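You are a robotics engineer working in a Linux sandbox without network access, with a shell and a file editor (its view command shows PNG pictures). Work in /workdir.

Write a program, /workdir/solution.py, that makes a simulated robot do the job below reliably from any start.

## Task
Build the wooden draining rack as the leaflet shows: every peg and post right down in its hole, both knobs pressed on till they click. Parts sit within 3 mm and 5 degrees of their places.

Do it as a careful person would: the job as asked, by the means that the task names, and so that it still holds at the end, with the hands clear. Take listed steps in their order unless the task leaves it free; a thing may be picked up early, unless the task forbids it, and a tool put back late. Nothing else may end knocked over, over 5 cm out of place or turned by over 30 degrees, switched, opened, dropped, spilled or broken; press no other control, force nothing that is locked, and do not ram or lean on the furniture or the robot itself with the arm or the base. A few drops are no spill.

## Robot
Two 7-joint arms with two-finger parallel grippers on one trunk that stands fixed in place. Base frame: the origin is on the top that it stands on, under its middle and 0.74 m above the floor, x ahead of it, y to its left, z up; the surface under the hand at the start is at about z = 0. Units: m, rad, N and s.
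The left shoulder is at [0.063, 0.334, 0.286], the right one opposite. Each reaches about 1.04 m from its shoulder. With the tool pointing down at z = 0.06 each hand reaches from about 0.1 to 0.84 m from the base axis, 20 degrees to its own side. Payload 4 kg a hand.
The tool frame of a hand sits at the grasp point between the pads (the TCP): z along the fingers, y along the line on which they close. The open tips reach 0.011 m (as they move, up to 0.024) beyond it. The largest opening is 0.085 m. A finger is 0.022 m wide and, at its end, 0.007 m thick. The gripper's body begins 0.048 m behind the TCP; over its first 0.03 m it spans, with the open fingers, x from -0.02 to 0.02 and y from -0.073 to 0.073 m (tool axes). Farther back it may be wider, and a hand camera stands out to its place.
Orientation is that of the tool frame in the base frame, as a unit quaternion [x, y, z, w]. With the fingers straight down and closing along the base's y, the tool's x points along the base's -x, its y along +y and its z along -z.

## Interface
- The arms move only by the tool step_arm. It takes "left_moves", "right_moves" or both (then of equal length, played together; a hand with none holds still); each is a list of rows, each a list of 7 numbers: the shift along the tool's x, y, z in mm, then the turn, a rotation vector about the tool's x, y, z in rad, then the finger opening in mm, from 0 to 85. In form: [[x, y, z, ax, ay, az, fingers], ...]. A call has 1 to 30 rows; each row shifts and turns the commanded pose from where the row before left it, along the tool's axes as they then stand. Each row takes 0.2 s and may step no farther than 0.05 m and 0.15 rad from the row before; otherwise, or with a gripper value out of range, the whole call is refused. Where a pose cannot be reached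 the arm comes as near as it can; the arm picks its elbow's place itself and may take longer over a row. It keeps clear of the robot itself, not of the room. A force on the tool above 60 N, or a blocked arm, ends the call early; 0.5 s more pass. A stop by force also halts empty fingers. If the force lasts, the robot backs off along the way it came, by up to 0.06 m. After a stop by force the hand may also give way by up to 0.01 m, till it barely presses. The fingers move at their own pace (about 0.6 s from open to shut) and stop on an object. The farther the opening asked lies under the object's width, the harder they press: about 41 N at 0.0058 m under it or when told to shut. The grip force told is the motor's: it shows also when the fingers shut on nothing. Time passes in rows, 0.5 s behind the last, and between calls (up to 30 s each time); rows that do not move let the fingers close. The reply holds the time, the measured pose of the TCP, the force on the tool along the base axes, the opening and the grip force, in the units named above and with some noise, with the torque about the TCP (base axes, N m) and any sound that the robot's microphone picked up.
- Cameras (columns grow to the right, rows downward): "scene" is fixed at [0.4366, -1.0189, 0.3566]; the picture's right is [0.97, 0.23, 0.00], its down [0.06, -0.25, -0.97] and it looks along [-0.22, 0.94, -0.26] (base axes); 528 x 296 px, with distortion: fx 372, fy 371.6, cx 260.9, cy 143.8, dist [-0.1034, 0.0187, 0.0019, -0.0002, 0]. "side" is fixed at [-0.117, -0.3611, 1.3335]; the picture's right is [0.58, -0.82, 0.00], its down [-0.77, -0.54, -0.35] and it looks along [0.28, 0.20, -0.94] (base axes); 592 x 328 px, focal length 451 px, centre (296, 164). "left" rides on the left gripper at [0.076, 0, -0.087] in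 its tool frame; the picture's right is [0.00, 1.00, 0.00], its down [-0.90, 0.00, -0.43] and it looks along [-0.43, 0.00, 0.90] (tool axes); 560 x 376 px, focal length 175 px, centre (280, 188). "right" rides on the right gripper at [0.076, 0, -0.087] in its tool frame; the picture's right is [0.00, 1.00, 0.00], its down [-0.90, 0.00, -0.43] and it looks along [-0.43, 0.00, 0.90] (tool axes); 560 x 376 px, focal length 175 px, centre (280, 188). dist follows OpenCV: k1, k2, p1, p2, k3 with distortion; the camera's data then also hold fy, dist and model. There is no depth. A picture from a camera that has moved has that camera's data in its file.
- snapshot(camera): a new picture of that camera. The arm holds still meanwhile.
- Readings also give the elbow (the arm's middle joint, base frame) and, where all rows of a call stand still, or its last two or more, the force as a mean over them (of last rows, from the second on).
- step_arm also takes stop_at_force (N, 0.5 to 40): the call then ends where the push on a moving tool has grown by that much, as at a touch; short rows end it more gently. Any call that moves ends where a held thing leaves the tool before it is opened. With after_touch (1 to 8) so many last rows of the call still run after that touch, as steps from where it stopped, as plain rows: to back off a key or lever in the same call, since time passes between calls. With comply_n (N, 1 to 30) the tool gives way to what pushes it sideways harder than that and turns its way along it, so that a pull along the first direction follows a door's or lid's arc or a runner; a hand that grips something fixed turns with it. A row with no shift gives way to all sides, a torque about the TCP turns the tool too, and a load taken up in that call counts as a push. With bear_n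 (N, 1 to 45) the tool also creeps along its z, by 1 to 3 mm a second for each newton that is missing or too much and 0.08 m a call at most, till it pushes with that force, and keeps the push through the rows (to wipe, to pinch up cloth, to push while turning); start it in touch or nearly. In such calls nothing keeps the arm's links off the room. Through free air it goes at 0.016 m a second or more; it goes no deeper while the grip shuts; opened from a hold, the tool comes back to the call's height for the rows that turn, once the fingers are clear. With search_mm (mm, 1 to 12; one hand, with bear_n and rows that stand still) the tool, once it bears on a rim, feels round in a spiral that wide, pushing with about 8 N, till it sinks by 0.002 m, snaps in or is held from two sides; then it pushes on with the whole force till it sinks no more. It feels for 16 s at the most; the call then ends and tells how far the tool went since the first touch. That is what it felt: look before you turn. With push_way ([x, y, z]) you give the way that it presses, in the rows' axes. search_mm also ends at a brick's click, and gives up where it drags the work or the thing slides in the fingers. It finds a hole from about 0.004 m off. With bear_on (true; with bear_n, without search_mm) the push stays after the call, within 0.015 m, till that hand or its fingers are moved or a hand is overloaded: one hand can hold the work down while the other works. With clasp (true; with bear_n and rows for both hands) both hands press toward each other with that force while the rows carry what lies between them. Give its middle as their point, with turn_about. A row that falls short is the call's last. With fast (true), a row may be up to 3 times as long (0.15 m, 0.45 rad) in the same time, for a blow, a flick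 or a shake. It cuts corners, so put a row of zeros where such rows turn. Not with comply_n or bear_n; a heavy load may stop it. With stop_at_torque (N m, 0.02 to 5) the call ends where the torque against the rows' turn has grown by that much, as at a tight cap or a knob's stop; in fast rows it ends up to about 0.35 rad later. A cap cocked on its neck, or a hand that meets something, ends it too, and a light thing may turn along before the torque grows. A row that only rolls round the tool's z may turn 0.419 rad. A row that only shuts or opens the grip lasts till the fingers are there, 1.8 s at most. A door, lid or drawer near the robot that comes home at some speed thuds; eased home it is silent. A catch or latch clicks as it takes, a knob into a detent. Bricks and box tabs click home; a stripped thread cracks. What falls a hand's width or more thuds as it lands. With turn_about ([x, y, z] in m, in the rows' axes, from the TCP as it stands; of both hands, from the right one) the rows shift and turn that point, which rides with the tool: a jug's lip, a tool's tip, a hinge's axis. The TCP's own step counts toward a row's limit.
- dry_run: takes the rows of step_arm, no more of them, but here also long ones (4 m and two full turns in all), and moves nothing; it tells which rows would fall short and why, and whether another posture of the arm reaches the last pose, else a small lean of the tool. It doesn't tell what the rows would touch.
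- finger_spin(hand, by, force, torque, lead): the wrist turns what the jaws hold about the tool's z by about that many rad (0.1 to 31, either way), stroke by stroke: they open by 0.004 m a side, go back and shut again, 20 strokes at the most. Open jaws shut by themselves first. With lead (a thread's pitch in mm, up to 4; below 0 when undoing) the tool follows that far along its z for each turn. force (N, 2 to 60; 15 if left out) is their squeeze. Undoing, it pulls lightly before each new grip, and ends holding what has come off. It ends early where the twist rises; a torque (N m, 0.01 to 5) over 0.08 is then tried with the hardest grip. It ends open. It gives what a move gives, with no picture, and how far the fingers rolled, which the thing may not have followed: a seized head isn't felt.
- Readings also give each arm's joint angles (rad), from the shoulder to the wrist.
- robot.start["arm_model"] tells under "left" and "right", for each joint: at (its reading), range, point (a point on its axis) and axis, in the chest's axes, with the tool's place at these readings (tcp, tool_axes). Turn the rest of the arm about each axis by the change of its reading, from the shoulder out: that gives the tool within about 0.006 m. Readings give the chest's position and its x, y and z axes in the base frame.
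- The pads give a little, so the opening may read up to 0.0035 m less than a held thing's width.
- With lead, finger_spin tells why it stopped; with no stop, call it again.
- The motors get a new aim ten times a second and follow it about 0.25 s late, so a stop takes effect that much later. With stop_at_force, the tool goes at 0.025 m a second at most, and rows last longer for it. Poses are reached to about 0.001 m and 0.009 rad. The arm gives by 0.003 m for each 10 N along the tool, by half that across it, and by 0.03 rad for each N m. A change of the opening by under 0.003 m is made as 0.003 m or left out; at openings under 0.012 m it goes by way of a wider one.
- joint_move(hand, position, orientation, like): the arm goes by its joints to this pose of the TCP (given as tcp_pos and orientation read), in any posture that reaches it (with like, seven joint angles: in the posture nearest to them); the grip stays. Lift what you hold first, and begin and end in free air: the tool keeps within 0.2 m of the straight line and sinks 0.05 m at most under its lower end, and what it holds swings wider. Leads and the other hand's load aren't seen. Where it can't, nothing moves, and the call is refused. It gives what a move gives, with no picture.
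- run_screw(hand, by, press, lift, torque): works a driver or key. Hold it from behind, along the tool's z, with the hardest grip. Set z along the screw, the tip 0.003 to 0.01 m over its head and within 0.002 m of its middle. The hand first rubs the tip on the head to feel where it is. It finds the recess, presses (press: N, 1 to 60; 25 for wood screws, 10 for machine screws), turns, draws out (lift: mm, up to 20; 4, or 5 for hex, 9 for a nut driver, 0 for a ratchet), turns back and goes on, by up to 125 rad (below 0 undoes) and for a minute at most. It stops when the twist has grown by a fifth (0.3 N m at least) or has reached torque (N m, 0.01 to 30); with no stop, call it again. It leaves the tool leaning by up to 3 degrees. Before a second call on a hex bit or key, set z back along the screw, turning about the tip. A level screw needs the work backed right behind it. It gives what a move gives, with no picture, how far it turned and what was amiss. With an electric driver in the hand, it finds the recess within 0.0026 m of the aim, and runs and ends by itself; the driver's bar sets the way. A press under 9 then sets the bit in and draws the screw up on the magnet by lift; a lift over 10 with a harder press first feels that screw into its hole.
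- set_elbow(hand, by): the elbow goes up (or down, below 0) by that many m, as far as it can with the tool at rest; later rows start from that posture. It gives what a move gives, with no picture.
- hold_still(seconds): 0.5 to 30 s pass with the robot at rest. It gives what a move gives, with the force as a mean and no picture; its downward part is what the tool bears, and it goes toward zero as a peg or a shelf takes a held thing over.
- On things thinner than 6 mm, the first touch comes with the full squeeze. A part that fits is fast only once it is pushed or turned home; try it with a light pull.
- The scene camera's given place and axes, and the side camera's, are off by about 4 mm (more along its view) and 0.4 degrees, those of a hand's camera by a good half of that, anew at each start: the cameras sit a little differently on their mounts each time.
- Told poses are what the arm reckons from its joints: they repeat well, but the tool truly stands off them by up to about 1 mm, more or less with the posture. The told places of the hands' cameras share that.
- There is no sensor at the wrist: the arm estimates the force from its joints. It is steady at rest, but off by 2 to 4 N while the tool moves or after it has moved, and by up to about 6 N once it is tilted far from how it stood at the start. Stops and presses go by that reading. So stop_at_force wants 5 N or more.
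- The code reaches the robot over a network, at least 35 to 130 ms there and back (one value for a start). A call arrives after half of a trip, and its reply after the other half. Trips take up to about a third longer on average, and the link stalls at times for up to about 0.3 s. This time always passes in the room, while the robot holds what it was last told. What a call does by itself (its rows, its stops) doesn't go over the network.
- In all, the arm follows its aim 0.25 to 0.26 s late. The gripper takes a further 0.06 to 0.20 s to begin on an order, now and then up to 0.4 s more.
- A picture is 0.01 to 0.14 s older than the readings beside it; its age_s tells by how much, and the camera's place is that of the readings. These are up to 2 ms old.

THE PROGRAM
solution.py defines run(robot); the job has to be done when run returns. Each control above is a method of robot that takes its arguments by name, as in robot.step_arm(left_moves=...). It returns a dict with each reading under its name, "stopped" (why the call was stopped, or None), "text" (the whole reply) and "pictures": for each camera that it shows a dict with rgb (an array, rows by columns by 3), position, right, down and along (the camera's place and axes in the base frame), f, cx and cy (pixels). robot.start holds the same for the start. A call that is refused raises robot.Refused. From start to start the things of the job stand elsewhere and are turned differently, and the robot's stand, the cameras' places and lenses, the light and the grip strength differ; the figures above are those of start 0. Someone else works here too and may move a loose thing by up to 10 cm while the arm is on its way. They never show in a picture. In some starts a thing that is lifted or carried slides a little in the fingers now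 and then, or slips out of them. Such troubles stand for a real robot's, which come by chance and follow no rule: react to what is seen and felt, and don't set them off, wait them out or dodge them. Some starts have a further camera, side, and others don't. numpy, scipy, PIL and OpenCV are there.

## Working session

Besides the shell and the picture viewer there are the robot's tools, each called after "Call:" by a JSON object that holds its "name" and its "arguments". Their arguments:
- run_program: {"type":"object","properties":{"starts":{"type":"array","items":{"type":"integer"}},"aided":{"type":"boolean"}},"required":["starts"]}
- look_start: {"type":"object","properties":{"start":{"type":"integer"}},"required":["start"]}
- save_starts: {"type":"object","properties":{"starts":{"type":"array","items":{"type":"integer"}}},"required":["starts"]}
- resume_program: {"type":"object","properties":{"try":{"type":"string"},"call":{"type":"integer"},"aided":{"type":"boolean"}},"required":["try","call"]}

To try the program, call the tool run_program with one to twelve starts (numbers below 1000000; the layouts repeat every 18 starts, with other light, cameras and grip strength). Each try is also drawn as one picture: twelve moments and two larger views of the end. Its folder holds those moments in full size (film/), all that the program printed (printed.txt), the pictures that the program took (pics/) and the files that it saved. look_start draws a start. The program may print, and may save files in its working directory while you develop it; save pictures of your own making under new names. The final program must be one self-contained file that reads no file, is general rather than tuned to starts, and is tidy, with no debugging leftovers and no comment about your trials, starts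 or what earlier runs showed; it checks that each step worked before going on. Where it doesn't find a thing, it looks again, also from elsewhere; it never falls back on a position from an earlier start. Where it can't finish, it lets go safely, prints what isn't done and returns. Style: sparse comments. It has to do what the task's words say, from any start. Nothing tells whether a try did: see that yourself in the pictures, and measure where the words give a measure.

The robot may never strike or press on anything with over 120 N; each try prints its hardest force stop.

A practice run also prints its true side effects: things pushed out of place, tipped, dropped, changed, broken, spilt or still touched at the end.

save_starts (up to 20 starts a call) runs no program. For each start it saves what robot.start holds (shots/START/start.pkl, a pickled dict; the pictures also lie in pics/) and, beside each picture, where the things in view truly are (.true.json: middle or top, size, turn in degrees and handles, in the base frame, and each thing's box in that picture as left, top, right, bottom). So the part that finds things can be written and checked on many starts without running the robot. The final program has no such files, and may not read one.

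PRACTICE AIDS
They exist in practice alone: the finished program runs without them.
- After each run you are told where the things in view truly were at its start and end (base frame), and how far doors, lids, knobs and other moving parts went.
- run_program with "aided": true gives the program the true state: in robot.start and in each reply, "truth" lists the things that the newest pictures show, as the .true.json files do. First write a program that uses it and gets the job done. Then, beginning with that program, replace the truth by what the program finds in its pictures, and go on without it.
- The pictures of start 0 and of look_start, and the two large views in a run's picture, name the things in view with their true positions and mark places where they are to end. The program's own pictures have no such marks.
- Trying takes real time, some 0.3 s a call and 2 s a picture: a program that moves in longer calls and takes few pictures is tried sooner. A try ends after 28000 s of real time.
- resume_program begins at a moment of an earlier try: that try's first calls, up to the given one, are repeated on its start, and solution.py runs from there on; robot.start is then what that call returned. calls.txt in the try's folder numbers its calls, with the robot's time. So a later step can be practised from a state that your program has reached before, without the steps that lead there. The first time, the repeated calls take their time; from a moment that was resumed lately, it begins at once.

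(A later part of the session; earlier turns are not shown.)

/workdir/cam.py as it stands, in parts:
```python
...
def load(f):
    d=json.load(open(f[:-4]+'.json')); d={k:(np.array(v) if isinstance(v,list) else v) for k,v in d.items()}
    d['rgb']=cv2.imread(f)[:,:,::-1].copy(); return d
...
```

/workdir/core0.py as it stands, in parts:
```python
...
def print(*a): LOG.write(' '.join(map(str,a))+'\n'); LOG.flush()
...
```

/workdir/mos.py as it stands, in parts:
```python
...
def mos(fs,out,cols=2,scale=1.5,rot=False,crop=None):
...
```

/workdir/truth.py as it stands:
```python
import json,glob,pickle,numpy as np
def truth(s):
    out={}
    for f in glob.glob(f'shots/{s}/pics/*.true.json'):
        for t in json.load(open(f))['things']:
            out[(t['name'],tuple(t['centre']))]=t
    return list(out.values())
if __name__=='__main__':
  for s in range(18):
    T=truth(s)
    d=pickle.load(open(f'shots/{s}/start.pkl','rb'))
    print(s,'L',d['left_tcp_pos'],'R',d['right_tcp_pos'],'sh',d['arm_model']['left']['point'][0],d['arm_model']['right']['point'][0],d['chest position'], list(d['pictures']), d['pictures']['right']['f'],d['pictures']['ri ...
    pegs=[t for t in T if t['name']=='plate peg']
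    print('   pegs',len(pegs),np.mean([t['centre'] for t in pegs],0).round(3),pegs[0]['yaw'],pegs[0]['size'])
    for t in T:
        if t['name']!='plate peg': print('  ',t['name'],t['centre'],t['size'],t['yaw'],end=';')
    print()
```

Call:
{"name": "run_program", "arguments": {"starts": [2000,2001,2002,2003,2004,2005,2006,2007,2008,2009,2010,2011]}}

```text
start 2000: the program ran to its end; ended at 681 s after 495 calls; force stops 0; side effects: none; picture: runs/037_start2000/film.png
truly, at the start (base frame, m): rack base middle [0.3, 0.028, 0.015], turned -97.0 degrees; plate peg middle [0.171, 0.271, 0.056], turned -101.0 degrees; plate peg middle [0.179, 0.315, 0.056], turned -101.0 degrees; plate peg middle [0.215, 0.263, 0.056], turned -101.0 degrees; plate peg middle [0.224, 0.307, 0.056], turned -101.0 degrees; plate peg middle [0.259, 0.254, 0.056], turned -101.0 degrees; plate peg middle [0.268, 0.298, 0.056], turned -101.0 degrees; plate peg middle [0.303, 0.245, 0.056], turned -101.0 degrees; plate peg middle [0.312, 0.289, 0.056], turned -101.0 degrees; rail post middle [0.347, 0.237, 0.089], turned -101.0 degrees; rail post middle [0.356, 0.281, 0.089], turned -101.0 degrees; cloth rail middle [0.425, -0.033, 0.007], turned -91.0 degrees; cutlery pot middle [0.391, -0.286, 0.048], turned 116.0 degrees; rail knob middle [0.177, -0.15, 0.013], turned -140.0 degrees; rail knob middle [0.277, -0.219, 0.013], turned 14.0 degrees; rack leaflet middle [0.624, 0.031, 0.133], turned -90.0 degrees
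truly, at the end (base frame, m): rack base middle [0.301, 0.028, 0.015], turned -97.0 degrees; plate peg middle [0.259, 0.068, 0.058], turned -147.0 degrees; plate peg middle [0.254, 0.029, 0.058], turned 149.0 degrees; plate peg middle [0.268, 0.148, 0.058], turned 154.0 degrees; plate peg middle [0.264, 0.108, 0.058], turned 138.0 degrees; plate peg middle [0.316, 0.062, 0.058], turned 108.0 degrees; plate peg middle [0.312, 0.022, 0.058], turned 90.0 degrees; plate peg middle [0.326, 0.141, 0.058], turned 113.0 degrees; plate peg middle [0.321, 0.102, 0.058], turned 83.0 degrees; rail post middle [0.367, 0.15, 0.091], turned -22.0 degrees; rail post middle [0.338, -0.105, 0.091], turned -150.0 degrees; cloth rail middle [0.353, 0.022, 0.152], turned -97.0 degrees; cutlery pot middle [0.271, -0.054, 0.058], turned -130.0 degrees; rail knob middle [0.338, -0.105, 0.172], turned 132.0 degrees; rail knob middle [0.367, 0.15, 0.172], turned -115.0 degrees; plinth ring middle [0.273, -0.765, 0.007], turned -90.0 degrees
truly, parts that move: white pizza box lid flap turns from 90 (shut) to 0 (open) degrees: 0 at the start, 0 to 0 on the way, 0 at the end

start 2001: the program ran to its end; ended at 758 s after 477 calls; force stops 0; side effects: none; picture: runs/037_start2001/film.png
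truly, at the start (base frame, m): rack base middle [0.302, -0.069, 0.015], turned -89.0 degrees; plate peg middle [0.181, 0.231, 0.056], turned -92.0 degrees; plate peg middle [0.183, 0.276, 0.056], turned -92.0 degrees; plate peg middle [0.226, 0.229, 0.056], turned -92.0 degrees; plate peg middle [0.228, 0.274, 0.056], turned -92.0 degrees; plate peg middle [0.271, 0.228, 0.056], turned -92.0 degrees; plate peg middle [0.273, 0.273, 0.056], turned -92.0 degrees; plate peg middle [0.316, 0.226, 0.056], turned -92.0 degrees; plate peg middle [0.318, 0.271, 0.056], turned -92.0 degrees; rail post middle [0.361, 0.225, 0.089], turned -92.0 degrees; rail post middle [0.363, 0.27, 0.089], turned -92.0 degrees; cloth rail middle [0.431, -0.219, 0.007], turned -82.0 degrees; cutlery pot middle [0.351, -0.318, 0.048], turned 175.0 degrees; rail knob middle [0.271, -0.316, 0.013], turned 96.0 degrees; rail knob middle [0.258, -0.358, 0.013], turned 0.0 degrees; rack leaflet middle [0.587, -0.04, 0.133], turned -90.0 degrees
truly, at the end (base frame, m): rack base middle [0.302, -0.069, 0.015], turned -89.0 degrees; plate peg middle [0.255, -0.036, 0.058], turned -155.0 degrees; plate peg middle [0.255, -0.075, 0.058], turned -168.0 degrees; plate peg middle [0.253, 0.044, 0.058], turned -175.0 degrees; plate peg middle [0.254, 0.004, 0.058], turned 164.0 degrees; plate peg middle [0.313, -0.034, 0.058], turned 130.0 degrees; plate peg middle [0.314, -0.074, 0.058], turned 93.0 degrees; plate peg middle [0.311, 0.046, 0.058], turned 109.0 degrees; plate peg middle [0.311, 0.006, 0.058], turned 92.0 degrees; rail post middle [0.35, 0.06, 0.091], turned -29.0 degrees; rail post middle [0.357, -0.196, 0.091], turned -141.0 degrees; cloth rail middle [0.355, -0.069, 0.152], turned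 -88.0 degrees; cutlery pot middle [0.285, -0.154, 0.058], turned -69.0 degrees; rail knob middle [0.35, 0.06, 0.172], turned 127.0 degrees; rail knob middle [0.357, -0.196, 0.172], turned 149.0 degrees; base seal middle [0.238, -0.53, 0.023], turned -90.0 degrees
truly, parts that move: white pizza box lid flap turns from 90 (shut) to 0 (open) degrees: 0 at the start, 0 to 0 on the way, 0 at the end

start 2002: the program ran to its end; ended at 704 s after 463 calls; force stops 0; side effects: none; picture: runs/037_start2002/film.png
truly, at the start (base frame, m): rack base middle [0.238, -0.025, 0.015], turned -78.0 degrees; plate peg middle [0.143, 0.183, 0.056], turned -78.0 degrees; plate peg middle [0.133, 0.227, 0.056], turned -78.0 degrees; plate peg middle [0.187, 0.192, 0.056], turned -78.0 degrees; plate peg middle [0.177, 0.236, 0.056], turned -78.0 degrees; plate peg middle [0.231, 0.202, 0.056], turned -78.0 degrees; plate peg middle [0.221, 0.246, 0.056], turned -78.0 degrees; plate peg middle [0.275, 0.211, 0.056], turned -78.0 degrees; plate peg middle [0.265, 0.255, 0.056], turned -78.0 degrees; rail post middle [0.319, 0.221, 0.089], turned -78.0 degrees; rail post middle [0.309, 0.265, 0.089], turned -78.0 degrees; cloth rail middle [0.428, -0.094, 0.007], turned 84.0 degrees; cutlery pot middle [0.326, -0.272, 0.048], turned 132.0 degrees; rail knob middle [0.156, -0.224, 0.013], turned -62.0 degrees; rail knob middle [0.254, -0.308, 0.013], turned 55.0 degrees; rack leaflet middle [0.587, -0.04, 0.133], turned -90.0 degrees
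truly, at the end (base frame, m): rack base middle [0.238, -0.025, 0.015], turned -78.0 degrees; plate peg middle [0.186, 0.0, 0.058], turned -114.0 degrees; plate peg middle [0.194, -0.04, 0.058], turned -87.0 degrees; plate peg middle [0.168, 0.078, 0.058], turned 171.0 degrees; plate peg middle [0.177, 0.039, 0.058], turned 172.0 degrees; plate peg middle [0.242, 0.012, 0.058], turned 139.0 degrees; plate peg middle [0.251, -0.027, 0.058], turned 122.0 degrees; plate peg middle [0.225, 0.091, 0.058], turned 98.0 degrees; plate peg middle [0.234, 0.051, 0.058], turned 140.0 degrees; rail post middle [0.261, 0.112, 0.091], turned -86.0 degrees; rail post middle [0.316, -0.139, 0.091], turned -130.0 degrees; cloth rail middle [0.288, -0.014, 0.152], turned 102.0 degrees; cutlery pot middle [0.237, -0.111, 0.058], turned -167.0 degrees; rail knob middle [0.316, -0.139, 0.172], turned -152.0 degrees; rail knob middle [0.261, 0.112, 0.172], turned -37.0 degrees; base seal middle [0.238, -0.53, 0.023], turned -90.0 degrees
truly, parts that move: white pizza box lid flap turns from 90 (shut) to 0 (open) degrees: 0 at the start, 0 to 0 on the way, 0 at the end

start 2003: the program ran to its end; ended at 744 s after 490 calls; force stops 0; side effects: none; picture: runs/037_start2003/film.png
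truly, at the start (base frame, m): rack base middle [0.203, -0.006, 0.015], turned -90.0 degrees; plate peg middle [0.129, 0.218, 0.056], turned -96.0 degrees; plate peg middle [0.134, 0.263, 0.056], turned -96.0 degrees; plate peg middle [0.174, 0.213, 0.056], turned -96.0 degrees; plate peg middle [0.179, 0.258, 0.056], turned -96.0 degrees; plate peg middle [0.219, 0.208, 0.056], turned -96.0 degrees; plate peg middle [0.224, 0.253, 0.056], turned -96.0 degrees; plate peg middle [0.264, 0.204, 0.056], turned -96.0 degrees; plate peg middle [0.268, 0.249, 0.056], turned -96.0 degrees; rail post middle [0.308, 0.199, 0.089], turned -96.0 degrees; rail post middle [0.313, 0.244, 0.089], turned -96.0 degrees; cloth rail middle [0.368, -0.065, 0.007], turned 84.0 degrees; cutlery pot middle [0.019, -0.094, 0.048], turned 105.0 degrees; rail knob middle [0.237, -0.241, 0.013], turned 124.0 degrees; rail knob middle [0.017, -0.241, 0.013], turned -47.0 degrees; rack leaflet middle [0.537, 0.01, 0.133], turned -90.0 degrees
truly, at the end (base frame, m): rack base middle [0.203, -0.006, 0.015], turned -90.0 degrees; plate peg middle [0.157, 0.029, 0.058], turned -149.0 degrees; plate peg middle [0.157, -0.011, 0.058], turned 170.0 degrees; plate peg middle [0.157, 0.109, 0.058], turned -122.0 degrees; plate peg middle [0.157, 0.069, 0.058], turned 168.0 degrees; plate peg middle [0.215, 0.029, 0.058], turned 124.0 degrees; plate peg middle [0.215, -0.011, 0.058], turned 115.0 degrees; plate peg middle [0.215, 0.109, 0.058], turned 89.0 degrees; plate peg middle [0.215, 0.069, 0.058], turned 93.0 degrees; rail post middle [0.255, 0.122, 0.091], turned -93.0 degrees; rail post middle [0.255, -0.134, 0.091], turned 123.0 degrees; cloth rail middle [0.255, -0.006, 0.152], turned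 90.0 degrees; cutlery pot middle [0.182, -0.091, 0.058], turned -39.0 degrees; rail knob middle [0.255, 0.122, 0.172], turned 41.0 degrees; rail knob middle [0.255, -0.134, 0.172], turned -121.0 degrees; tap cartridge middle [0.258, -0.765, 0.034], turned -90.0 degrees
truly, parts that move: white pizza box lid flap turns from 90 (shut) to 0 (open) degrees: 0 at the start, 0 to 0 on the way, 0 at the end

start 2004: the program ran to its end; ended at 703 s after 498 calls; force stops 0; side effects: none; picture: runs/037_start2004/film.png
truly, at the start (base frame, m): rack base middle [0.244, -0.076, 0.015], turned -156.0 degrees; plate peg middle [0.265, 0.197, 0.056], turned -117.0 degrees; plate peg middle [0.286, 0.237, 0.056], turned -117.0 degrees; plate peg middle [0.305, 0.176, 0.056], turned -117.0 degrees; plate peg middle [0.326, 0.216, 0.056], turned -117.0 degrees; plate peg middle [0.345, 0.156, 0.056], turned -117.0 degrees; plate peg middle [0.366, 0.196, 0.056], turned -117.0 degrees; plate peg middle [0.385, 0.135, 0.056], turned -117.0 degrees; plate peg middle [0.406, 0.175, 0.056], turned -117.0 degrees; rail post middle [0.425, 0.115, 0.089], turned -117.0 degrees; rail post middle [0.446, 0.155, 0.089], turned -117.0 degrees; cloth rail middle [0.489, -0.081, 0.007], turned 92.0 degrees; cutlery pot middle [0.339, -0.273, 0.048], turned -109.0 degrees; rail knob middle [0.261, -0.361, 0.013], turned -137.0 degrees; rail knob middle [0.197, -0.401, 0.013], turned -143.0 degrees; rack leaflet middle [0.627, -0.119, 0.133], turned -89.0 degrees
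truly, at the end (base frame, m): rack base middle [0.244, -0.076, 0.015], turned -156.0 degrees; plate peg middle [0.256, -0.02, 0.058], turned 9.0 degrees; plate peg middle [0.22, -0.036, 0.058], turned 70.0 degrees; plate peg middle [0.329, 0.014, 0.058], turned 25.0 degrees; plate peg middle [0.293, -0.003, 0.058], turned 74.0 degrees; plate peg middle [0.281, -0.072, 0.058], turned 62.0 degrees; plate peg middle [0.244, -0.089, 0.058], turned 12.0 degrees; plate peg middle [0.353, -0.04, 0.058], turned 44.0 degrees; plate peg middle [0.317, -0.056, 0.058], turned 23.0 degrees; rail post middle [0.382, -0.071, 0.091], turned -123.0 degrees; rail post middle [0.149, -0.176, 0.091], turned 129.0 degrees; cloth rail middle [0.269, -0.131, 0.152], turned 28.0 degrees; cutlery pot middle [0.158, -0.093, 0.058], turned -33.0 degrees; rail knob middle [0.382, -0.071, 0.172], turned -84.0 degrees; rail knob middle [0.149, -0.176, 0.172], turned 3.0 degrees; base seal middle [0.288, -0.58, 0.023], turned -90.0 degrees
truly, parts that move: white pizza box right lid wing turns from 90 (shut) to 0 (open) degrees: 0 at the start, 0 to 0 on the way, 0 at the end

start 2005: the program ran to its end; ended at 1048 s after 710 calls; force stops 0; side effects: none; picture: runs/037_start2005/film.png
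truly, at the start (base frame, m): rack base middle [0.142, -0.168, 0.015], turned 8.0 degrees; plate peg middle [0.173, 0.084, 0.056], turned -129.0 degrees; plate peg middle [0.202, 0.119, 0.056], turned -129.0 degrees; plate peg middle [0.208, 0.056, 0.056], turned -129.0 degrees; plate peg middle [0.236, 0.091, 0.056], turned -129.0 degrees; plate peg middle [0.243, 0.028, 0.056], turned -129.0 degrees; plate peg middle [0.271, 0.063, 0.056], turned -129.0 degrees; plate peg middle [0.278, 0.0, 0.056], turned -129.0 degrees; plate peg middle [0.306, 0.035, 0.056], turned -129.0 degrees; rail post middle [0.313, -0.029, 0.089], turned -129.0 degrees; rail post middle [0.341, 0.006, 0.089], turned -129.0 degrees; cloth rail middle [0.392, -0.242, 0.007], turned -83.0 degrees; cutlery pot middle [0.291, -0.407, 0.048], turned 179.0 degrees; rail knob middle [0.163, -0.293, 0.013], turned -88.0 degrees; rail knob middle [0.073, -0.42, 0.013], turned -2.0 degrees; rack leaflet middle [0.548, -0.111, 0.133], turned -88.0 degrees
truly, at the end (base frame, m): rack base middle [0.142, -0.168, 0.015], turned 8.0 degrees; plate peg middle [0.114, -0.219, 0.058], turned -64.0 degrees; plate peg middle [0.154, -0.213, 0.058], turned -156.0 degrees; plate peg middle [0.034, -0.229, 0.058], turned -179.0 degrees; plate peg middle [0.074, -0.224, 0.058], turned -48.0 degrees; plate peg middle [0.105, -0.161, 0.058], turned -161.0 degrees; plate peg middle [0.145, -0.156, 0.058], turned -156.0 degrees; plate peg middle [0.026, -0.172, 0.058], turned 45.0 degrees; plate peg middle [0.066, -0.166, 0.058], turned -169.0 degrees; rail post middle [0.008, -0.134, 0.091], turned -161.0 degrees; rail post middle [0.262, -0.1, 0.091], turned -143.0 degrees; cloth rail middle [0.135,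 -0.116, 0.152], turned -172.0 degrees; cutlery pot middle [0.229, -0.176, 0.058], turned 80.0 degrees; rail knob middle [0.008, -0.134, 0.172], turned -30.0 degrees; rail knob middle [0.262, -0.1, 0.172], turned 177.0 degrees; swivel spout middle [0.312, -0.54, 0.057], turned -180.0 degrees
truly, parts that move: white pizza box right lid wing turns from 90 (shut) to 0 (open) degrees: 0 at the start, 0 to 0 on the way, 0 at the end
Looking again: the base is not where it was
Looking again: the holder is not where it was

start 2006: the program ran to its end; ended at 713 s after 472 calls; force stops 0; side effects: none; picture: runs/037_start2006/film.png
truly, at the start (base frame, m): rack base middle [0.253, -0.07, 0.015], turned -41.0 degrees; plate peg middle [0.221, 0.131, 0.056], turned -65.0 degrees; plate peg middle [0.202, 0.172, 0.056], turned -65.0 degrees; plate peg middle [0.262, 0.15, 0.056], turned -65.0 degrees; plate peg middle [0.243, 0.191, 0.056], turned -65.0 degrees; plate peg middle [0.303, 0.169, 0.056], turned -65.0 degrees; plate peg middle [0.284, 0.21, 0.056], turned -65.0 degrees; plate peg middle [0.344, 0.188, 0.056], turned -65.0 degrees; plate peg middle [0.325, 0.229, 0.056], turned -65.0 degrees; rail post middle [0.384, 0.207, 0.089], turned -65.0 degrees; rail post middle [0.365, 0.247, 0.089], turned -65.0 degrees; cloth rail middle [0.473, -0.236, 0.007], turned 87.0 degrees; cutlery pot middle [0.377, -0.285, 0.048], turned 72.0 degrees; rail knob middle [0.306, -0.289, 0.013], turned -45.0 degrees; rail knob middle [0.386, -0.397, 0.013], turned 158.0 degrees; rack leaflet middle [0.623, -0.116, 0.133], turned -89.0 degrees
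truly, at the end (base frame, m): rack base middle [0.253, -0.07, 0.015], turned -41.0 degrees; plate peg middle [0.197, -0.082, 0.058], turned -79.0 degrees; plate peg middle [0.227, -0.108, 0.058], turned -87.0 degrees; plate peg middle [0.136, -0.029, 0.058], turned -142.0 degrees; plate peg middle [0.166, -0.056, 0.058], turned -148.0 degrees; plate peg middle [0.234, -0.038, 0.058], turned -163.0 degrees; plate peg middle [0.265, -0.064, 0.058], turned 147.0 degrees; plate peg middle [0.173, 0.014, 0.058], turned -178.0 degrees; plate peg middle [0.204, -0.012, 0.058], turned 147.0 degrees; rail post middle [0.19, 0.053, 0.091], turned 86.0 degrees; rail post middle [0.384, -0.114, 0.091], turned -122.0 degrees; cloth rail middle [0.287, -0.031, 0.152], turned 139.0 degrees; cutlery pot middle [0.305, -0.141, 0.058], turned -106.0 degrees; rail knob middle [0.384, -0.114, 0.172], turned 35.0 degrees; rail knob middle [0.19, 0.053, 0.172], turned 165.0 degrees; base seal middle [0.288, -0.58, 0.023], turned -90.0 degrees
truly, parts that move: white pizza box right lid wing turns from 90 (shut) to 0 (open) degrees: 0 at the start, 0 to 0 on the way, 0 at the end

start 2007: the program ran to its end; ended at 801 s after 527 calls; force stops 0; side effects: none; picture: runs/037_start2007/film.png
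truly, at the start (base frame, m): rack base middle [0.202, -0.075, 0.015], turned -88.0 degrees; plate peg middle [0.279, 0.228, 0.056], turned -123.0 degrees; plate peg middle [0.303, 0.266, 0.056], turned -123.0 degrees; plate peg middle [0.317, 0.204, 0.056], turned -123.0 degrees; plate peg middle [0.341, 0.242, 0.056], turned -123.0 degrees; plate peg middle [0.355, 0.179, 0.056], turned -123.0 degrees; plate peg middle [0.379, 0.217, 0.056], turned -123.0 degrees; plate peg middle [0.392, 0.155, 0.056], turned -123.0 degrees; plate peg middle [0.417, 0.193, 0.056], turned -123.0 degrees; rail post middle [0.43, 0.131, 0.089], turned -123.0 degrees; rail post middle [0.455, 0.168, 0.089], turned -123.0 degrees; cloth rail middle [0.416, -0.105, 0.007], turned -128.0 degrees; cutlery pot middle [0.341, -0.341, 0.048], turned -5.0 degrees; rail knob middle [0.201, -0.288, 0.013], turned -114.0 degrees; rail knob middle [0.334, -0.261, 0.013], turned -98.0 degrees; rack leaflet middle [0.637, -0.09, 0.133], turned -90.0 degrees
truly, at the end (base frame, m): rack base middle [0.202, -0.075, 0.015], turned -88.0 degrees; plate peg middle [0.155, -0.042, 0.058], turned -138.0 degrees; plate peg middle [0.156, -0.082, 0.058], turned 125.0 degrees; plate peg middle [0.151, 0.038, 0.058], turned 105.0 degrees; plate peg middle [0.153, -0.002, 0.058], turned 152.0 degrees; plate peg middle [0.212, -0.04, 0.058], turned 134.0 degrees; plate peg middle [0.214, -0.08, 0.058], turned 84.0 degrees; plate peg middle [0.209, 0.04, 0.058], turned 144.0 degrees; plate peg middle [0.211, 0.0, 0.058], turned 82.0 degrees; rail post middle [0.249, 0.055, 0.091], turned -98.0 degrees; rail post middle [0.258, -0.201, 0.091], turned -172.0 degrees; cloth rail middle [0.254, -0.073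, 0.152], turned -88.0 degrees; cutlery pot middle [0.185, -0.162, 0.058], turned 71.0 degrees; rail knob middle [0.249, 0.055, 0.172], turned -94.0 degrees; rail knob middle [0.258, -0.201, 0.172], turned -78.0 degrees; base seal middle [0.288, -0.58, 0.023], turned -90.0 degrees
truly, parts that move: white pizza box right lid wing turns from 90 (shut) to 0 (open) degrees: 0 at the start, 0 to 0 on the way, 0 at the end
Looking again: the rail is not where it was

start 2008: the program ran to its end; ended at 506 s after 310 calls; force stops 0; side effects: none; picture: runs/037_start2008/film.png
truly, at the start (base frame, m): rack base middle [0.25, -0.014, 0.015], turned -21.0 degrees; plate peg middle [0.15, 0.169, 0.056], turned -79.0 degrees; plate peg middle [0.141, 0.213, 0.056], turned -79.0 degrees; plate peg middle [0.194, 0.177, 0.056], turned -79.0 degrees; plate peg middle [0.185, 0.221, 0.056], turned -79.0 degrees; plate peg middle [0.238, 0.186, 0.056], turned -79.0 degrees; plate peg middle [0.229, 0.23, 0.056], turned -79.0 degrees; plate peg middle [0.282, 0.195, 0.056], turned -79.0 degrees; plate peg middle [0.273, 0.239, 0.056], turned -79.0 degrees; rail post middle [0.326, 0.204, 0.089], turned -79.0 degrees; rail post middle [0.318, 0.248, 0.089], turned -79.0 degrees; cloth rail middle [0.467, -0.024, 0.007], turned -84.0 degrees; cutlery pot middle [0.364, -0.271, 0.048], turned -166.0 degrees; rail knob middle [0.229, -0.196, 0.013], turned 61.0 degrees; rail knob middle [0.187, -0.321, 0.013], turned -30.0 degrees; rack leaflet middle [0.631, 0.056, 0.133], turned -89.0 degrees
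truly, at the end (base frame, m): rack base middle [0.25, -0.014, 0.015], turned -21.0 degrees; plate peg middle [0.15, 0.169, 0.056], turned -79.0 degrees; plate peg middle [0.141, 0.213, 0.056], turned -79.0 degrees; plate peg middle [0.194, 0.177, 0.056], turned -79.0 degrees; plate peg middle [0.185, 0.221, 0.056], turned -79.0 degrees; plate peg middle [0.238, 0.186, 0.056], turned -79.0 degrees; plate peg middle [0.229, 0.23, 0.056], turned -79.0 degrees; plate peg middle [0.282, 0.195, 0.056], turned -79.0 degrees; plate peg middle [0.273, 0.239, 0.056], turned -79.0 degrees; rail post middle [0.149, 0.081, 0.091], turned -81.0 degrees; rail post middle [0.388, -0.012, 0.091], turned 116.0 degrees; cloth rail middle [0.268, 0.036, 0.152], turned 159.0 degrees; cutlery pot middle [0.364, -0.271, 0.048], turned -166.0 degrees; rail knob middle [0.229, -0.196, 0.013], turned 61.0 degrees; rail knob middle [0.225, -0.912, 0.013], turned 135.0 degrees; plinth ring middle [0.273, -0.765, 0.007], turned -90.0 degrees
truly, parts that move: white pizza box lid flap turns from 90 (shut) to 0 (open) degrees: 0 at the start, 0 to 0 on the way, 0 at the end
Looking again: the base is not where it was
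Looking again: the knob slipped out of the fingers
Not done (cannot find the knob). Still to do: knob, knob, peg, peg, peg, peg, peg, peg, peg, peg, pot, the last check.

start 2009: the program ran to its end; ended at 642 s after 458 calls; force stops 0; side effects: none; picture: runs/037_start2009/film.png
truly, at the start (base frame, m): rack base middle [0.274, 0.01, 0.015], turned -53.0 degrees; plate peg middle [0.274, 0.295, 0.056], turned -113.0 degrees; plate peg middle [0.292, 0.336, 0.056], turned -113.0 degrees; plate peg middle [0.316, 0.277, 0.056], turned -113.0 degrees; plate peg middle [0.333, 0.319, 0.056], turned -113.0 degrees; plate peg middle [0.357, 0.26, 0.056], turned -113.0 degrees; plate peg middle [0.375, 0.301, 0.056], turned -113.0 degrees; plate peg middle [0.399, 0.242, 0.056], turned -113.0 degrees; plate peg middle [0.416, 0.284, 0.056], turned -113.0 degrees; rail post middle [0.44, 0.225, 0.089], turned -113.0 degrees; rail post middle [0.458, 0.267, 0.089], turned -113.0 degrees; cloth rail middle [0.467, -0.122, 0.007], turned -92.0 degrees; cutlery pot middle [0.298, -0.301, 0.048], turned -13.0 degrees; rail knob middle [0.292, -0.204, 0.013], turned -59.0 degrees; rail knob middle [0.08, -0.166, 0.013], turned 91.0 degrees; rack leaflet middle [0.617, 0.017, 0.133], turned -86.0 degrees
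truly, at the end (base frame, m): rack base middle [0.274, 0.009, 0.015], turned -53.0 degrees; plate peg middle [0.216, 0.009, 0.058], turned -127.0 degrees; plate peg middle [0.241, -0.022, 0.058], turned 165.0 degrees; plate peg middle [0.168, 0.074, 0.058], turned -158.0 degrees; plate peg middle [0.192, 0.041, 0.058], turned -170.0 degrees; plate peg middle [0.263, 0.045, 0.058], turned 161.0 degrees; plate peg middle [0.287, 0.012, 0.058], turned 112.0 degrees; plate peg middle [0.214, 0.108, 0.058], turned 177.0 degrees; plate peg middle [0.238, 0.076, 0.058], turned 114.0 degrees; rail post middle [0.238, 0.143, 0.091], turned -53.0 degrees; rail post middle [0.393, -0.061, 0.091], turned -153.0 degrees; cloth rail middle [0.316, 0.041, 0.152], turned -53.0 degrees; cutlery pot middle [0.309, -0.071, 0.058], turned 169.0 degrees; rail knob middle [0.238, 0.143, 0.172], turned -60.0 degrees; rail knob middle [0.393, -0.061, 0.172], turned -8.0 degrees; plinth ring middle [0.273, -0.765, 0.007], turned -90.0 degrees
truly, parts that move: white pizza box lid flap turns from 90 (shut) to 0 (open) degrees: 0 at the start, 0 to 0 on the way, 0 at the end

start 2010: the program ran to its end; ended at 674 s after 473 calls; force stops 0; side effects: none; picture: runs/037_start2010/film.png
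truly, at the start (base frame, m): rack base middle [0.246, 0.111, 0.015], turned 87.0 degrees; plate peg middle [0.18, 0.361, 0.056], turned -95.0 degrees; plate peg middle [0.183, 0.406, 0.056], turned -95.0 degrees; plate peg middle [0.224, 0.357, 0.056], turned -95.0 degrees; plate peg middle [0.228, 0.402, 0.056], turned -95.0 degrees; plate peg middle [0.269, 0.353, 0.056], turned -95.0 degrees; plate peg middle [0.273, 0.398, 0.056], turned -95.0 degrees; plate peg middle [0.314, 0.35, 0.056], turned -95.0 degrees; plate peg middle [0.318, 0.395, 0.056], turned -95.0 degrees; rail post middle [0.359, 0.346, 0.089], turned -95.0 degrees; rail post middle [0.363, 0.391, 0.089], turned -95.0 degrees; cloth rail middle [0.388, 0.155, 0.007], turned -91.0 degrees; cutlery pot middle [0.113, -0.102, 0.048], turned 136.0 degrees; rail knob middle [0.36, -0.136, 0.013], turned 40.0 degrees; rail knob middle [0.268, -0.204, 0.013], turned -104.0 degrees; rack leaflet middle [0.591, 0.18, 0.133], turned -91.0 degrees
truly, at the end (base frame, m): rack base middle [0.246, 0.111, 0.015], turned 87.0 degrees; plate peg middle [0.291, 0.074, 0.058], turned -54.0 degrees; plate peg middle [0.293, 0.113, 0.058], turned -71.0 degrees; plate peg middle [0.287, -0.007, 0.058], turned -108.0 degrees; plate peg middle [0.289, 0.034, 0.058], turned -44.0 degrees; plate peg middle [0.233, 0.076, 0.058], turned -48.0 degrees; plate peg middle [0.234, 0.116, 0.058], turned -100.0 degrees; plate peg middle [0.229, -0.004, 0.058], turned -48.0 degrees; plate peg middle [0.231, 0.036, 0.058], turned -100.0 degrees; rail post middle [0.188, -0.015, 0.091], turned -44.0 degrees; rail post middle [0.2, 0.241, 0.091], turned 96.0 degrees; cloth rail middle [0.194, 0.113, 0.152], turned -93.0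 degrees; cutlery pot middle [0.271, 0.195, 0.058], turned 152.0 degrees; rail knob middle [0.2, 0.241, 0.172], turned 49.0 degrees; rail knob middle [0.188, -0.015, 0.172], turned -174.0 degrees; plinth ring middle [0.273, -0.665, 0.007], turned -90.0 degrees

start 2011: the program ran to its end; ended at 691 s after 477 calls; force stops 0; side effects: none; picture: runs/037_start2011/film.png
truly, at the start (base frame, m): rack base middle [0.243, -0.004, 0.015], turned -34.0 degrees; plate peg middle [0.252, 0.208, 0.056], turned -86.0 degrees; plate peg middle [0.249, 0.253, 0.056], turned -86.0 degrees; plate peg middle [0.297, 0.212, 0.056], turned -86.0 degrees; plate peg middle [0.294, 0.256, 0.056], turned -86.0 degrees; plate peg middle [0.342, 0.215, 0.056], turned -86.0 degrees; plate peg middle [0.339, 0.26, 0.056], turned -86.0 degrees; plate peg middle [0.387, 0.218, 0.056], turned -86.0 degrees; plate peg middle [0.384, 0.263, 0.056], turned -86.0 degrees; rail post middle [0.432, 0.221, 0.089], turned -86.0 degrees; rail post middle [0.429, 0.266, 0.089], turned -86.0 degrees; cloth rail middle [0.487, -0.079, 0.007], turned -87.0 degrees; cutlery pot middle [0.339, -0.262, 0.048], turned 14.0 degrees; rail knob middle [0.326, -0.181, 0.013], turned -158.0 degrees; rail knob middle [0.207, -0.226, 0.013], turned -71.0 degrees; rack leaflet middle [0.624, 0.079, 0.133], turned -90.0 degrees
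truly, at the end (base frame, m): rack base middle [0.243, -0.004, 0.015], turned -34.0 degrees; plate peg middle [0.188, -0.022, 0.058], turned -76.0 degrees; plate peg middle [0.221, -0.045, 0.058], turned -124.0 degrees; plate peg middle [0.122, 0.022, 0.058], turned -149.0 degrees; plate peg middle [0.155, 0.0, 0.058], turned -153.0 degrees; plate peg middle [0.221, 0.025, 0.058], turned -177.0 degrees; plate peg middle [0.254, 0.003, 0.058], turned 155.0 degrees; plate peg middle [0.155, 0.07, 0.058], turned -147.0 degrees; plate peg middle [0.188, 0.048, 0.058], turned 146.0 degrees; rail post middle [0.167, 0.111, 0.091], turned 53.0 degrees; rail post middle [0.379, -0.034, 0.091], turned -124.0 degrees; cloth rail middle [0.272, 0.038, 0.152], turned -34.0 degrees; cutlery pot middle [0.302, -0.07, 0.058], turned -163.0 degrees; rail knob middle [0.166, 0.111, 0.172], turned 23.0 degrees; rail knob middle [0.379, -0.034, 0.172], turned -165.0 degrees; plinth ring middle [0.273, -0.765, 0.007], turned -90.0 degrees
truly, parts that move: white pizza box lid flap turns from 90 (shut) to 0 (open) degrees: 0 at the start, 0 to 0 on the way, 0 at the end
```

View /workdir/runs/037_start2008/film.png

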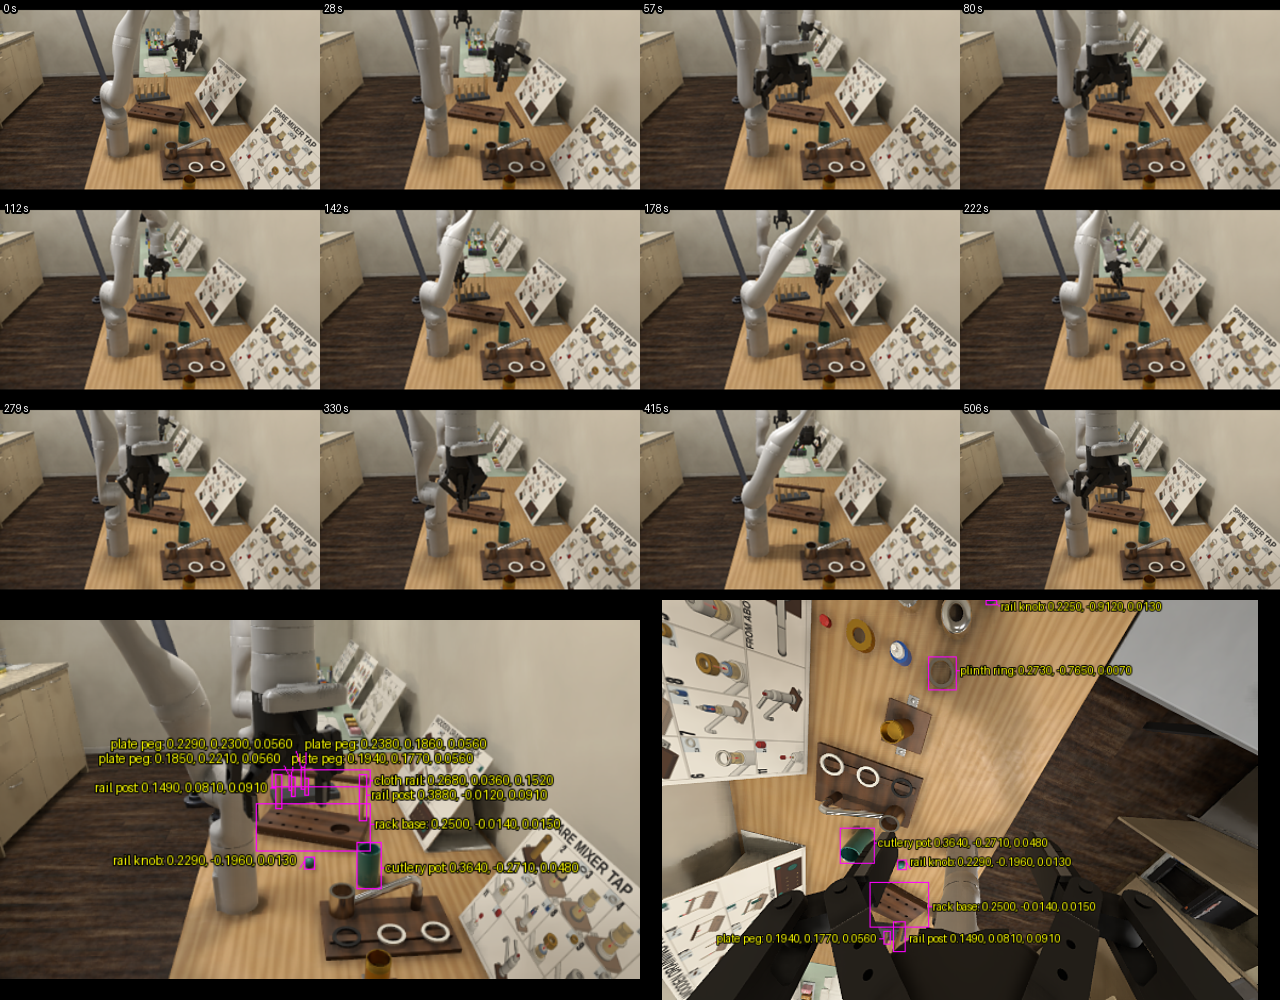

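```bash
cd /workdir; ls runs/037_start2008 runs/037_start2008/pics | grep -v json | tr '\n' ' '; sed -n 140,235p runs/037_start2008/calls.txt | tr '\n' ';'; cat mos.py
```

```text
runs/037_start2008: calls.txt film film.png pics printed.txt solution.py  runs/037_start2008/pics: 000_left.png 000_right.png 000_scene.png 000_side.png 017_right.png 020_right.png 024_right.png 027_right.png 036_left.png 040_left.png 043_left.png 048_left.png 054_left.png 057_left.png 061_left.png 072_right.png 075_right.png 079_right.png 083_right.png 085_right.png 094_right.png 095_right.png 097_right.png 110_right.png 114_right.png 116_right.png 126_right.png 127_right.png 131_right.png 141_right.png 146_right.png 148_right.png 158_right.png 160_right.png 167_right.png 171_right.png 174_right.png 181_right.png 186_right.png 189_right.png 192_right.png 196_right.png 204_left.png 207_left.png 210_left.png 213_left.png 223_right.png 227_right.png 230_right.png 234_right.png 242_left.png 245_left.png 248_left.png 251_left.png 256_left.png 259_left.png 262_left.png 265_left.png 268_left.png 272_left.png 281_right.png 284_right.png 288_right.png 291_right.png 294_right.png 298_right.png 302_right.png 310_left.png 313_left.png 316_left.png 319_left.png 323_left.png 327_left.png 332_left.png 339_right.png 343_right.png 348_right.png 140 223.1 s snapshot;141 223.7 s dry_run;142 223.8 s dry_run;143 227.8 s step_arm;144 227.9 s snapshot;145 234.6 s step_arm;146 234.7 s snapshot;147 235.5 s step_arm;148 237.8 s step_arm;149 239.2 s step_arm;150 240.4 s step_arm;151 240.5 s dry_run;152 245.1 s step_arm;153 245.2 s snapshot;154 245.3 s dry_run;155 249.5 s step_arm;156 252.9 s step_arm;157 252.9 s snapshot;158 253.0 s dry_run;159 256.6 s step_arm;160 256.7 s snapshot;161 256.8 s dry_run;162 260.2 s step_arm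;163 260.3 s snapshot;164 260.4 s dry_run;165 263.9 s step_arm;166 264.0 s snapshot;167 264.1 s dry_run;168 268.6 s step_arm;169 273.0 s step_arm;170 273.1 s dry_run;171 277.1 s step_arm;172 279.4 s step_arm;173 279.4 s snapshot;174 279.6 s dry_run;175 282.4 s step_arm;176 282.4 s snapshot;177 282.6 s dry_run;178 285.9 s step_arm;179 286.0 s snapshot;180 286.1 s dry_run;181 289.5 s step_arm;182 289.6 s snapshot;183 289.8 s dry_run;184 294.2 s step_arm;185 298.4 s step_arm;186 298.5 s dry_run;187 301.0 s step_arm;188 304.6 s hold_still;189 304.8 s dry_run;190 308.1 s step_arm;191 308.2 s snapshot;192 308.4 s dry_run;193 311.1 s step_arm;194 311.2 s snapshot;195 311.3 s dry_run;196 314.8 s step_arm;197 314.9 s snapshot;198 315.0 s dry_run;199 318.4 s step_arm;200 320.9 s set_elbow;201 321.0 s snapshot;202 321.2 s dry_run;203 325.6 s step_arm;204 329.8 s step_arm;205 329.9 s dry_run;206 333.9 s step_arm;207 336.1 s step_arm;208 336.2 s snapshot;209 336.3 s dry_run;210 339.2 s step_arm;211 339.3 s snapshot;212 339.5 s dry_run;213 342.9 s step_arm;214 342.9 s snapshot;215 343.1 s dry_run;216 346.5 s step_arm;217 346.6 s snapshot;218 346.8 s dry_run;219 349.8 s step_arm;220 354.0 s step_arm;221 354.1 s snapshot;222 354.2 s dry_run;223 358.2 s step_arm;224 358.3 s snapshot;225 358.4 s dry_run;226 362.4 s step_arm;227 362.5 s snapshot;228 362.9 s dry_run;229 363.9 s step_arm;230 363.9 s snapshot;231 364.1 s dry_run;232 368.1 s step_arm;233 368.1 s snapshot;234 368.2 s dry_run;235 372.2 s step_arm;import cv2,sys,numpy as np
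def mos(fs,out,cols=2,scale=1.5,rot=False,crop=None):
    ims=[]
    for f in fs:
        im=cv2.imread(f) if isinstance(f,str) else f
        if crop: im=im[crop[1]:crop[3],crop[0]:crop[2]]
        if rot: im=im[::-1,::-1]
        im=cv2.resize(im,None,fx=scale,fy=scale,interpolation=cv2.INTER_CUBIC)
        if isinstance(f,str): cv2.putText(im,f.split('/')[-1][:-4],(4,16),0,0.5,(0,255,255),1)
        ims.append(im)
    h=max(i.shape[0] for i in ims);w=max(i.shape[1] for i in ims)
    ims=[cv2.copyMakeBorder(i,0,h-i.shape[0],0,w-i.shape[1],0) for i in ims]
    while len(ims)%cols: ims.append(np.zeros_like(ims[0]))
    cv2.imwrite(out,np.vstack([np.hstack(ims[i:i+cols]) for i in range(0,len(ims),cols)]))
```

```bash
cd /workdir && python3 - <<'EOF'
from mos import mos
import glob
d='runs/037_start2008/pics/'
S=sorted(glob.glob('runs/035_start1015/pics/*.png'),key=lambda x:int(x.split('/')[-1].split('_')[0]))[4:]
mos([d+'160_right.png',d+'167_right.png',S[38],S[39]],'viz/a.png',2,1.3)
EOF
grep -h "sight base" runs/03[0-6]*/log.txt | awk '{print $NF}' | sort -n | head -40 | tr '\n' ' '; grep -h "sight base" runs/03[0-6]*/log.txt | wc -l; grep -h "sight holder" runs/03[0-6]*/log.txt | awk '{print $NF}' | sort -n | head -30 | tr '\n' ' '; cat dev.py cam.py
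```

```text
0.190 0.368 0.411 0.411 0.415 0.422 0.428 0.449 0.457 0.469 0.481 0.500 0.500 0.500 0.506 0.517 0.525 0.533 0.536 0.543 0.551 0.562 0.567 0.570 0.574 0.588 0.601 0.601 0.619 0.619 0.620 0.621 0.623 0.629 0.640 0.656 0.656 0.667 0.670 0.677 1381
0.667 0.672 0.683 0.684 0.690 0.780 0.789 0.800 0.804 0.807 0.810 0.816 0.818 0.831 0.831 0.832 0.833 0.833 0.835 0.835 0.840 0.840 0.842 0.843 0.847 0.857 0.857 0.857 0.859 0.862 import glob,json,sys,time,cv2,numpy as np,pickle,types
from cam import load
from mos import mos
from truth import truth
OFFLINE=True
for f in sorted(glob.glob('src/*.py'))+['dbg.py']: exec(compile(open(f).read(),f,'exec'))
def things(s):
    N={}
    for t in truth(s%18): N.setdefault(t['name'],[]).append(t)
    return N
def tp(t): return np.array([*t['centre'][:2],np.radians(t['yaw'])])
def fake(s=0): return types.SimpleNamespace(start=pickle.load(open(f'shots/{s%18}/start.pkl','rb')))
import cv2,json,numpy as np
def load(f):
    d=json.load(open(f[:-4]+'.json')); d={k:(np.array(v) if isinstance(v,list) else v) for k,v in d.items()}
    d['rgb']=cv2.imread(f)[:,:,::-1].copy(); return d
def proj(c,P):
    d=np.asarray(P,float)-c['position']; z=d@c['along']
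    return np.stack([c['cx']+c['f']*(d@c['right'])/z,c['cy']+c['f']*(d@c['down'])/z],-1)
def rect(c,x0,x1,y0,y1,z,res=0.0005):
    X,Y=np.meshgrid(np.arange(x1,x0,-res),np.arange(y1,y0,-res),indexing='ij')
    uv=proj(c,np.stack([X,Y,np.full_like(X,z)],-1)).astype(np.float32)-0.5
    return cv2.remap(c['rgb'],uv[...,0],uv[...,1],cv2.INTER_CUBIC)
def back(c,uv,z):
    uv=np.asarray(uv,float); d=c['along']+((uv[...,:1]-c['cx'])*c['right']+(uv[...,1:]-c['cy'])*c['down'])/c['f']
    return c['position']+d*((z-c['position'][2])/d[...,2:])
```

View /workdir/viz/a.png

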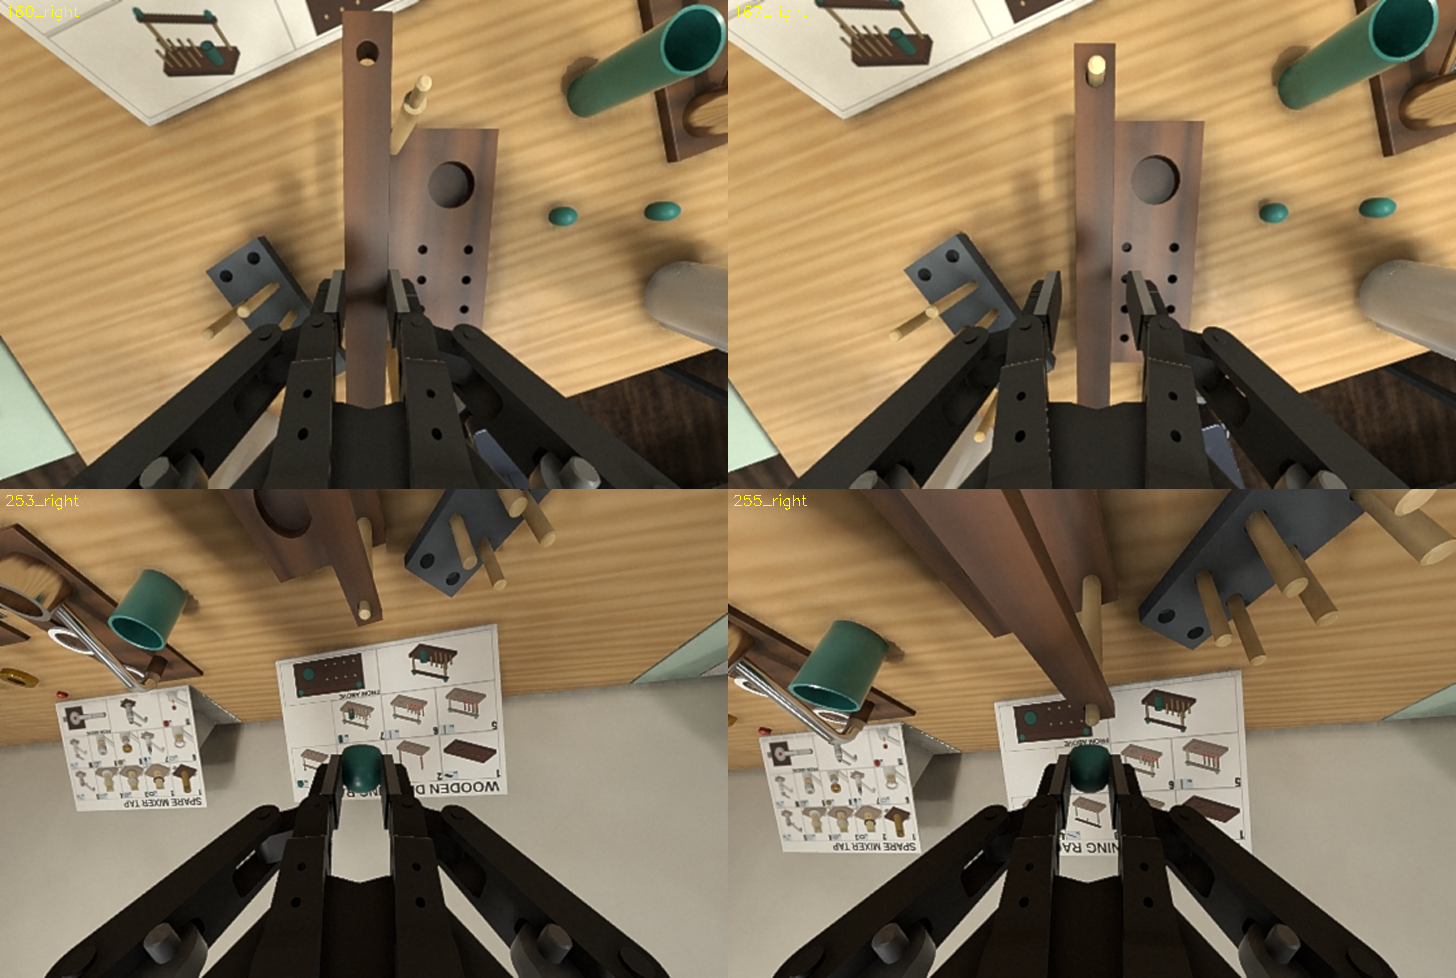

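```bash
cd /workdir && python3 - <<'EOF'
from mos import mos
import glob,re
d='runs/037_start2008/pics/'
out=[d+'181_right.png']
# 2005: snapshots before the two surveys
D='runs/037_start2005/'
calls=[l.split() for l in open(D+'calls.txt')]
S=sorted(glob.glob(D+'pics/*.png'),key=lambda x:int(x.split('/')[-1].split('_')[0]))
S=[s for s in S if not s.split('/')[-1].startswith('000')]
import json,numpy as np
for i,s in enumerate(S):
    p=json.load(open(s[:-4]+'.json'))['position']
    if i>16 and abs(p[2]-0.445)<0.02 and abs(abs(p[1])-0.42)<0.02 and abs(p[0]-0.39)<0.02: print(i,s,S[i-1]); 
    if i>16 and abs(p[2]-0.445)<0.02 and abs(abs(p[1])-0.42)<0.02 and abs(p[0]-0.39)<0.02 and json.load(open(S[i-1][:-4]+'.json'))['position'][2]<0.42: out.append(S[i-1])
mos(out,'viz/a.png',3,1.0)
EOF
```

```text
35 runs/037_start2005/pics/224_right.png runs/037_start2005/pics/219_right.png
39 runs/037_start2005/pics/241_left.png runs/037_start2005/pics/233_right.png
94 runs/037_start2005/pics/611_right.png runs/037_start2005/pics/605_right.png
98 runs/037_start2005/pics/627_left.png runs/037_start2005/pics/620_right.png
```

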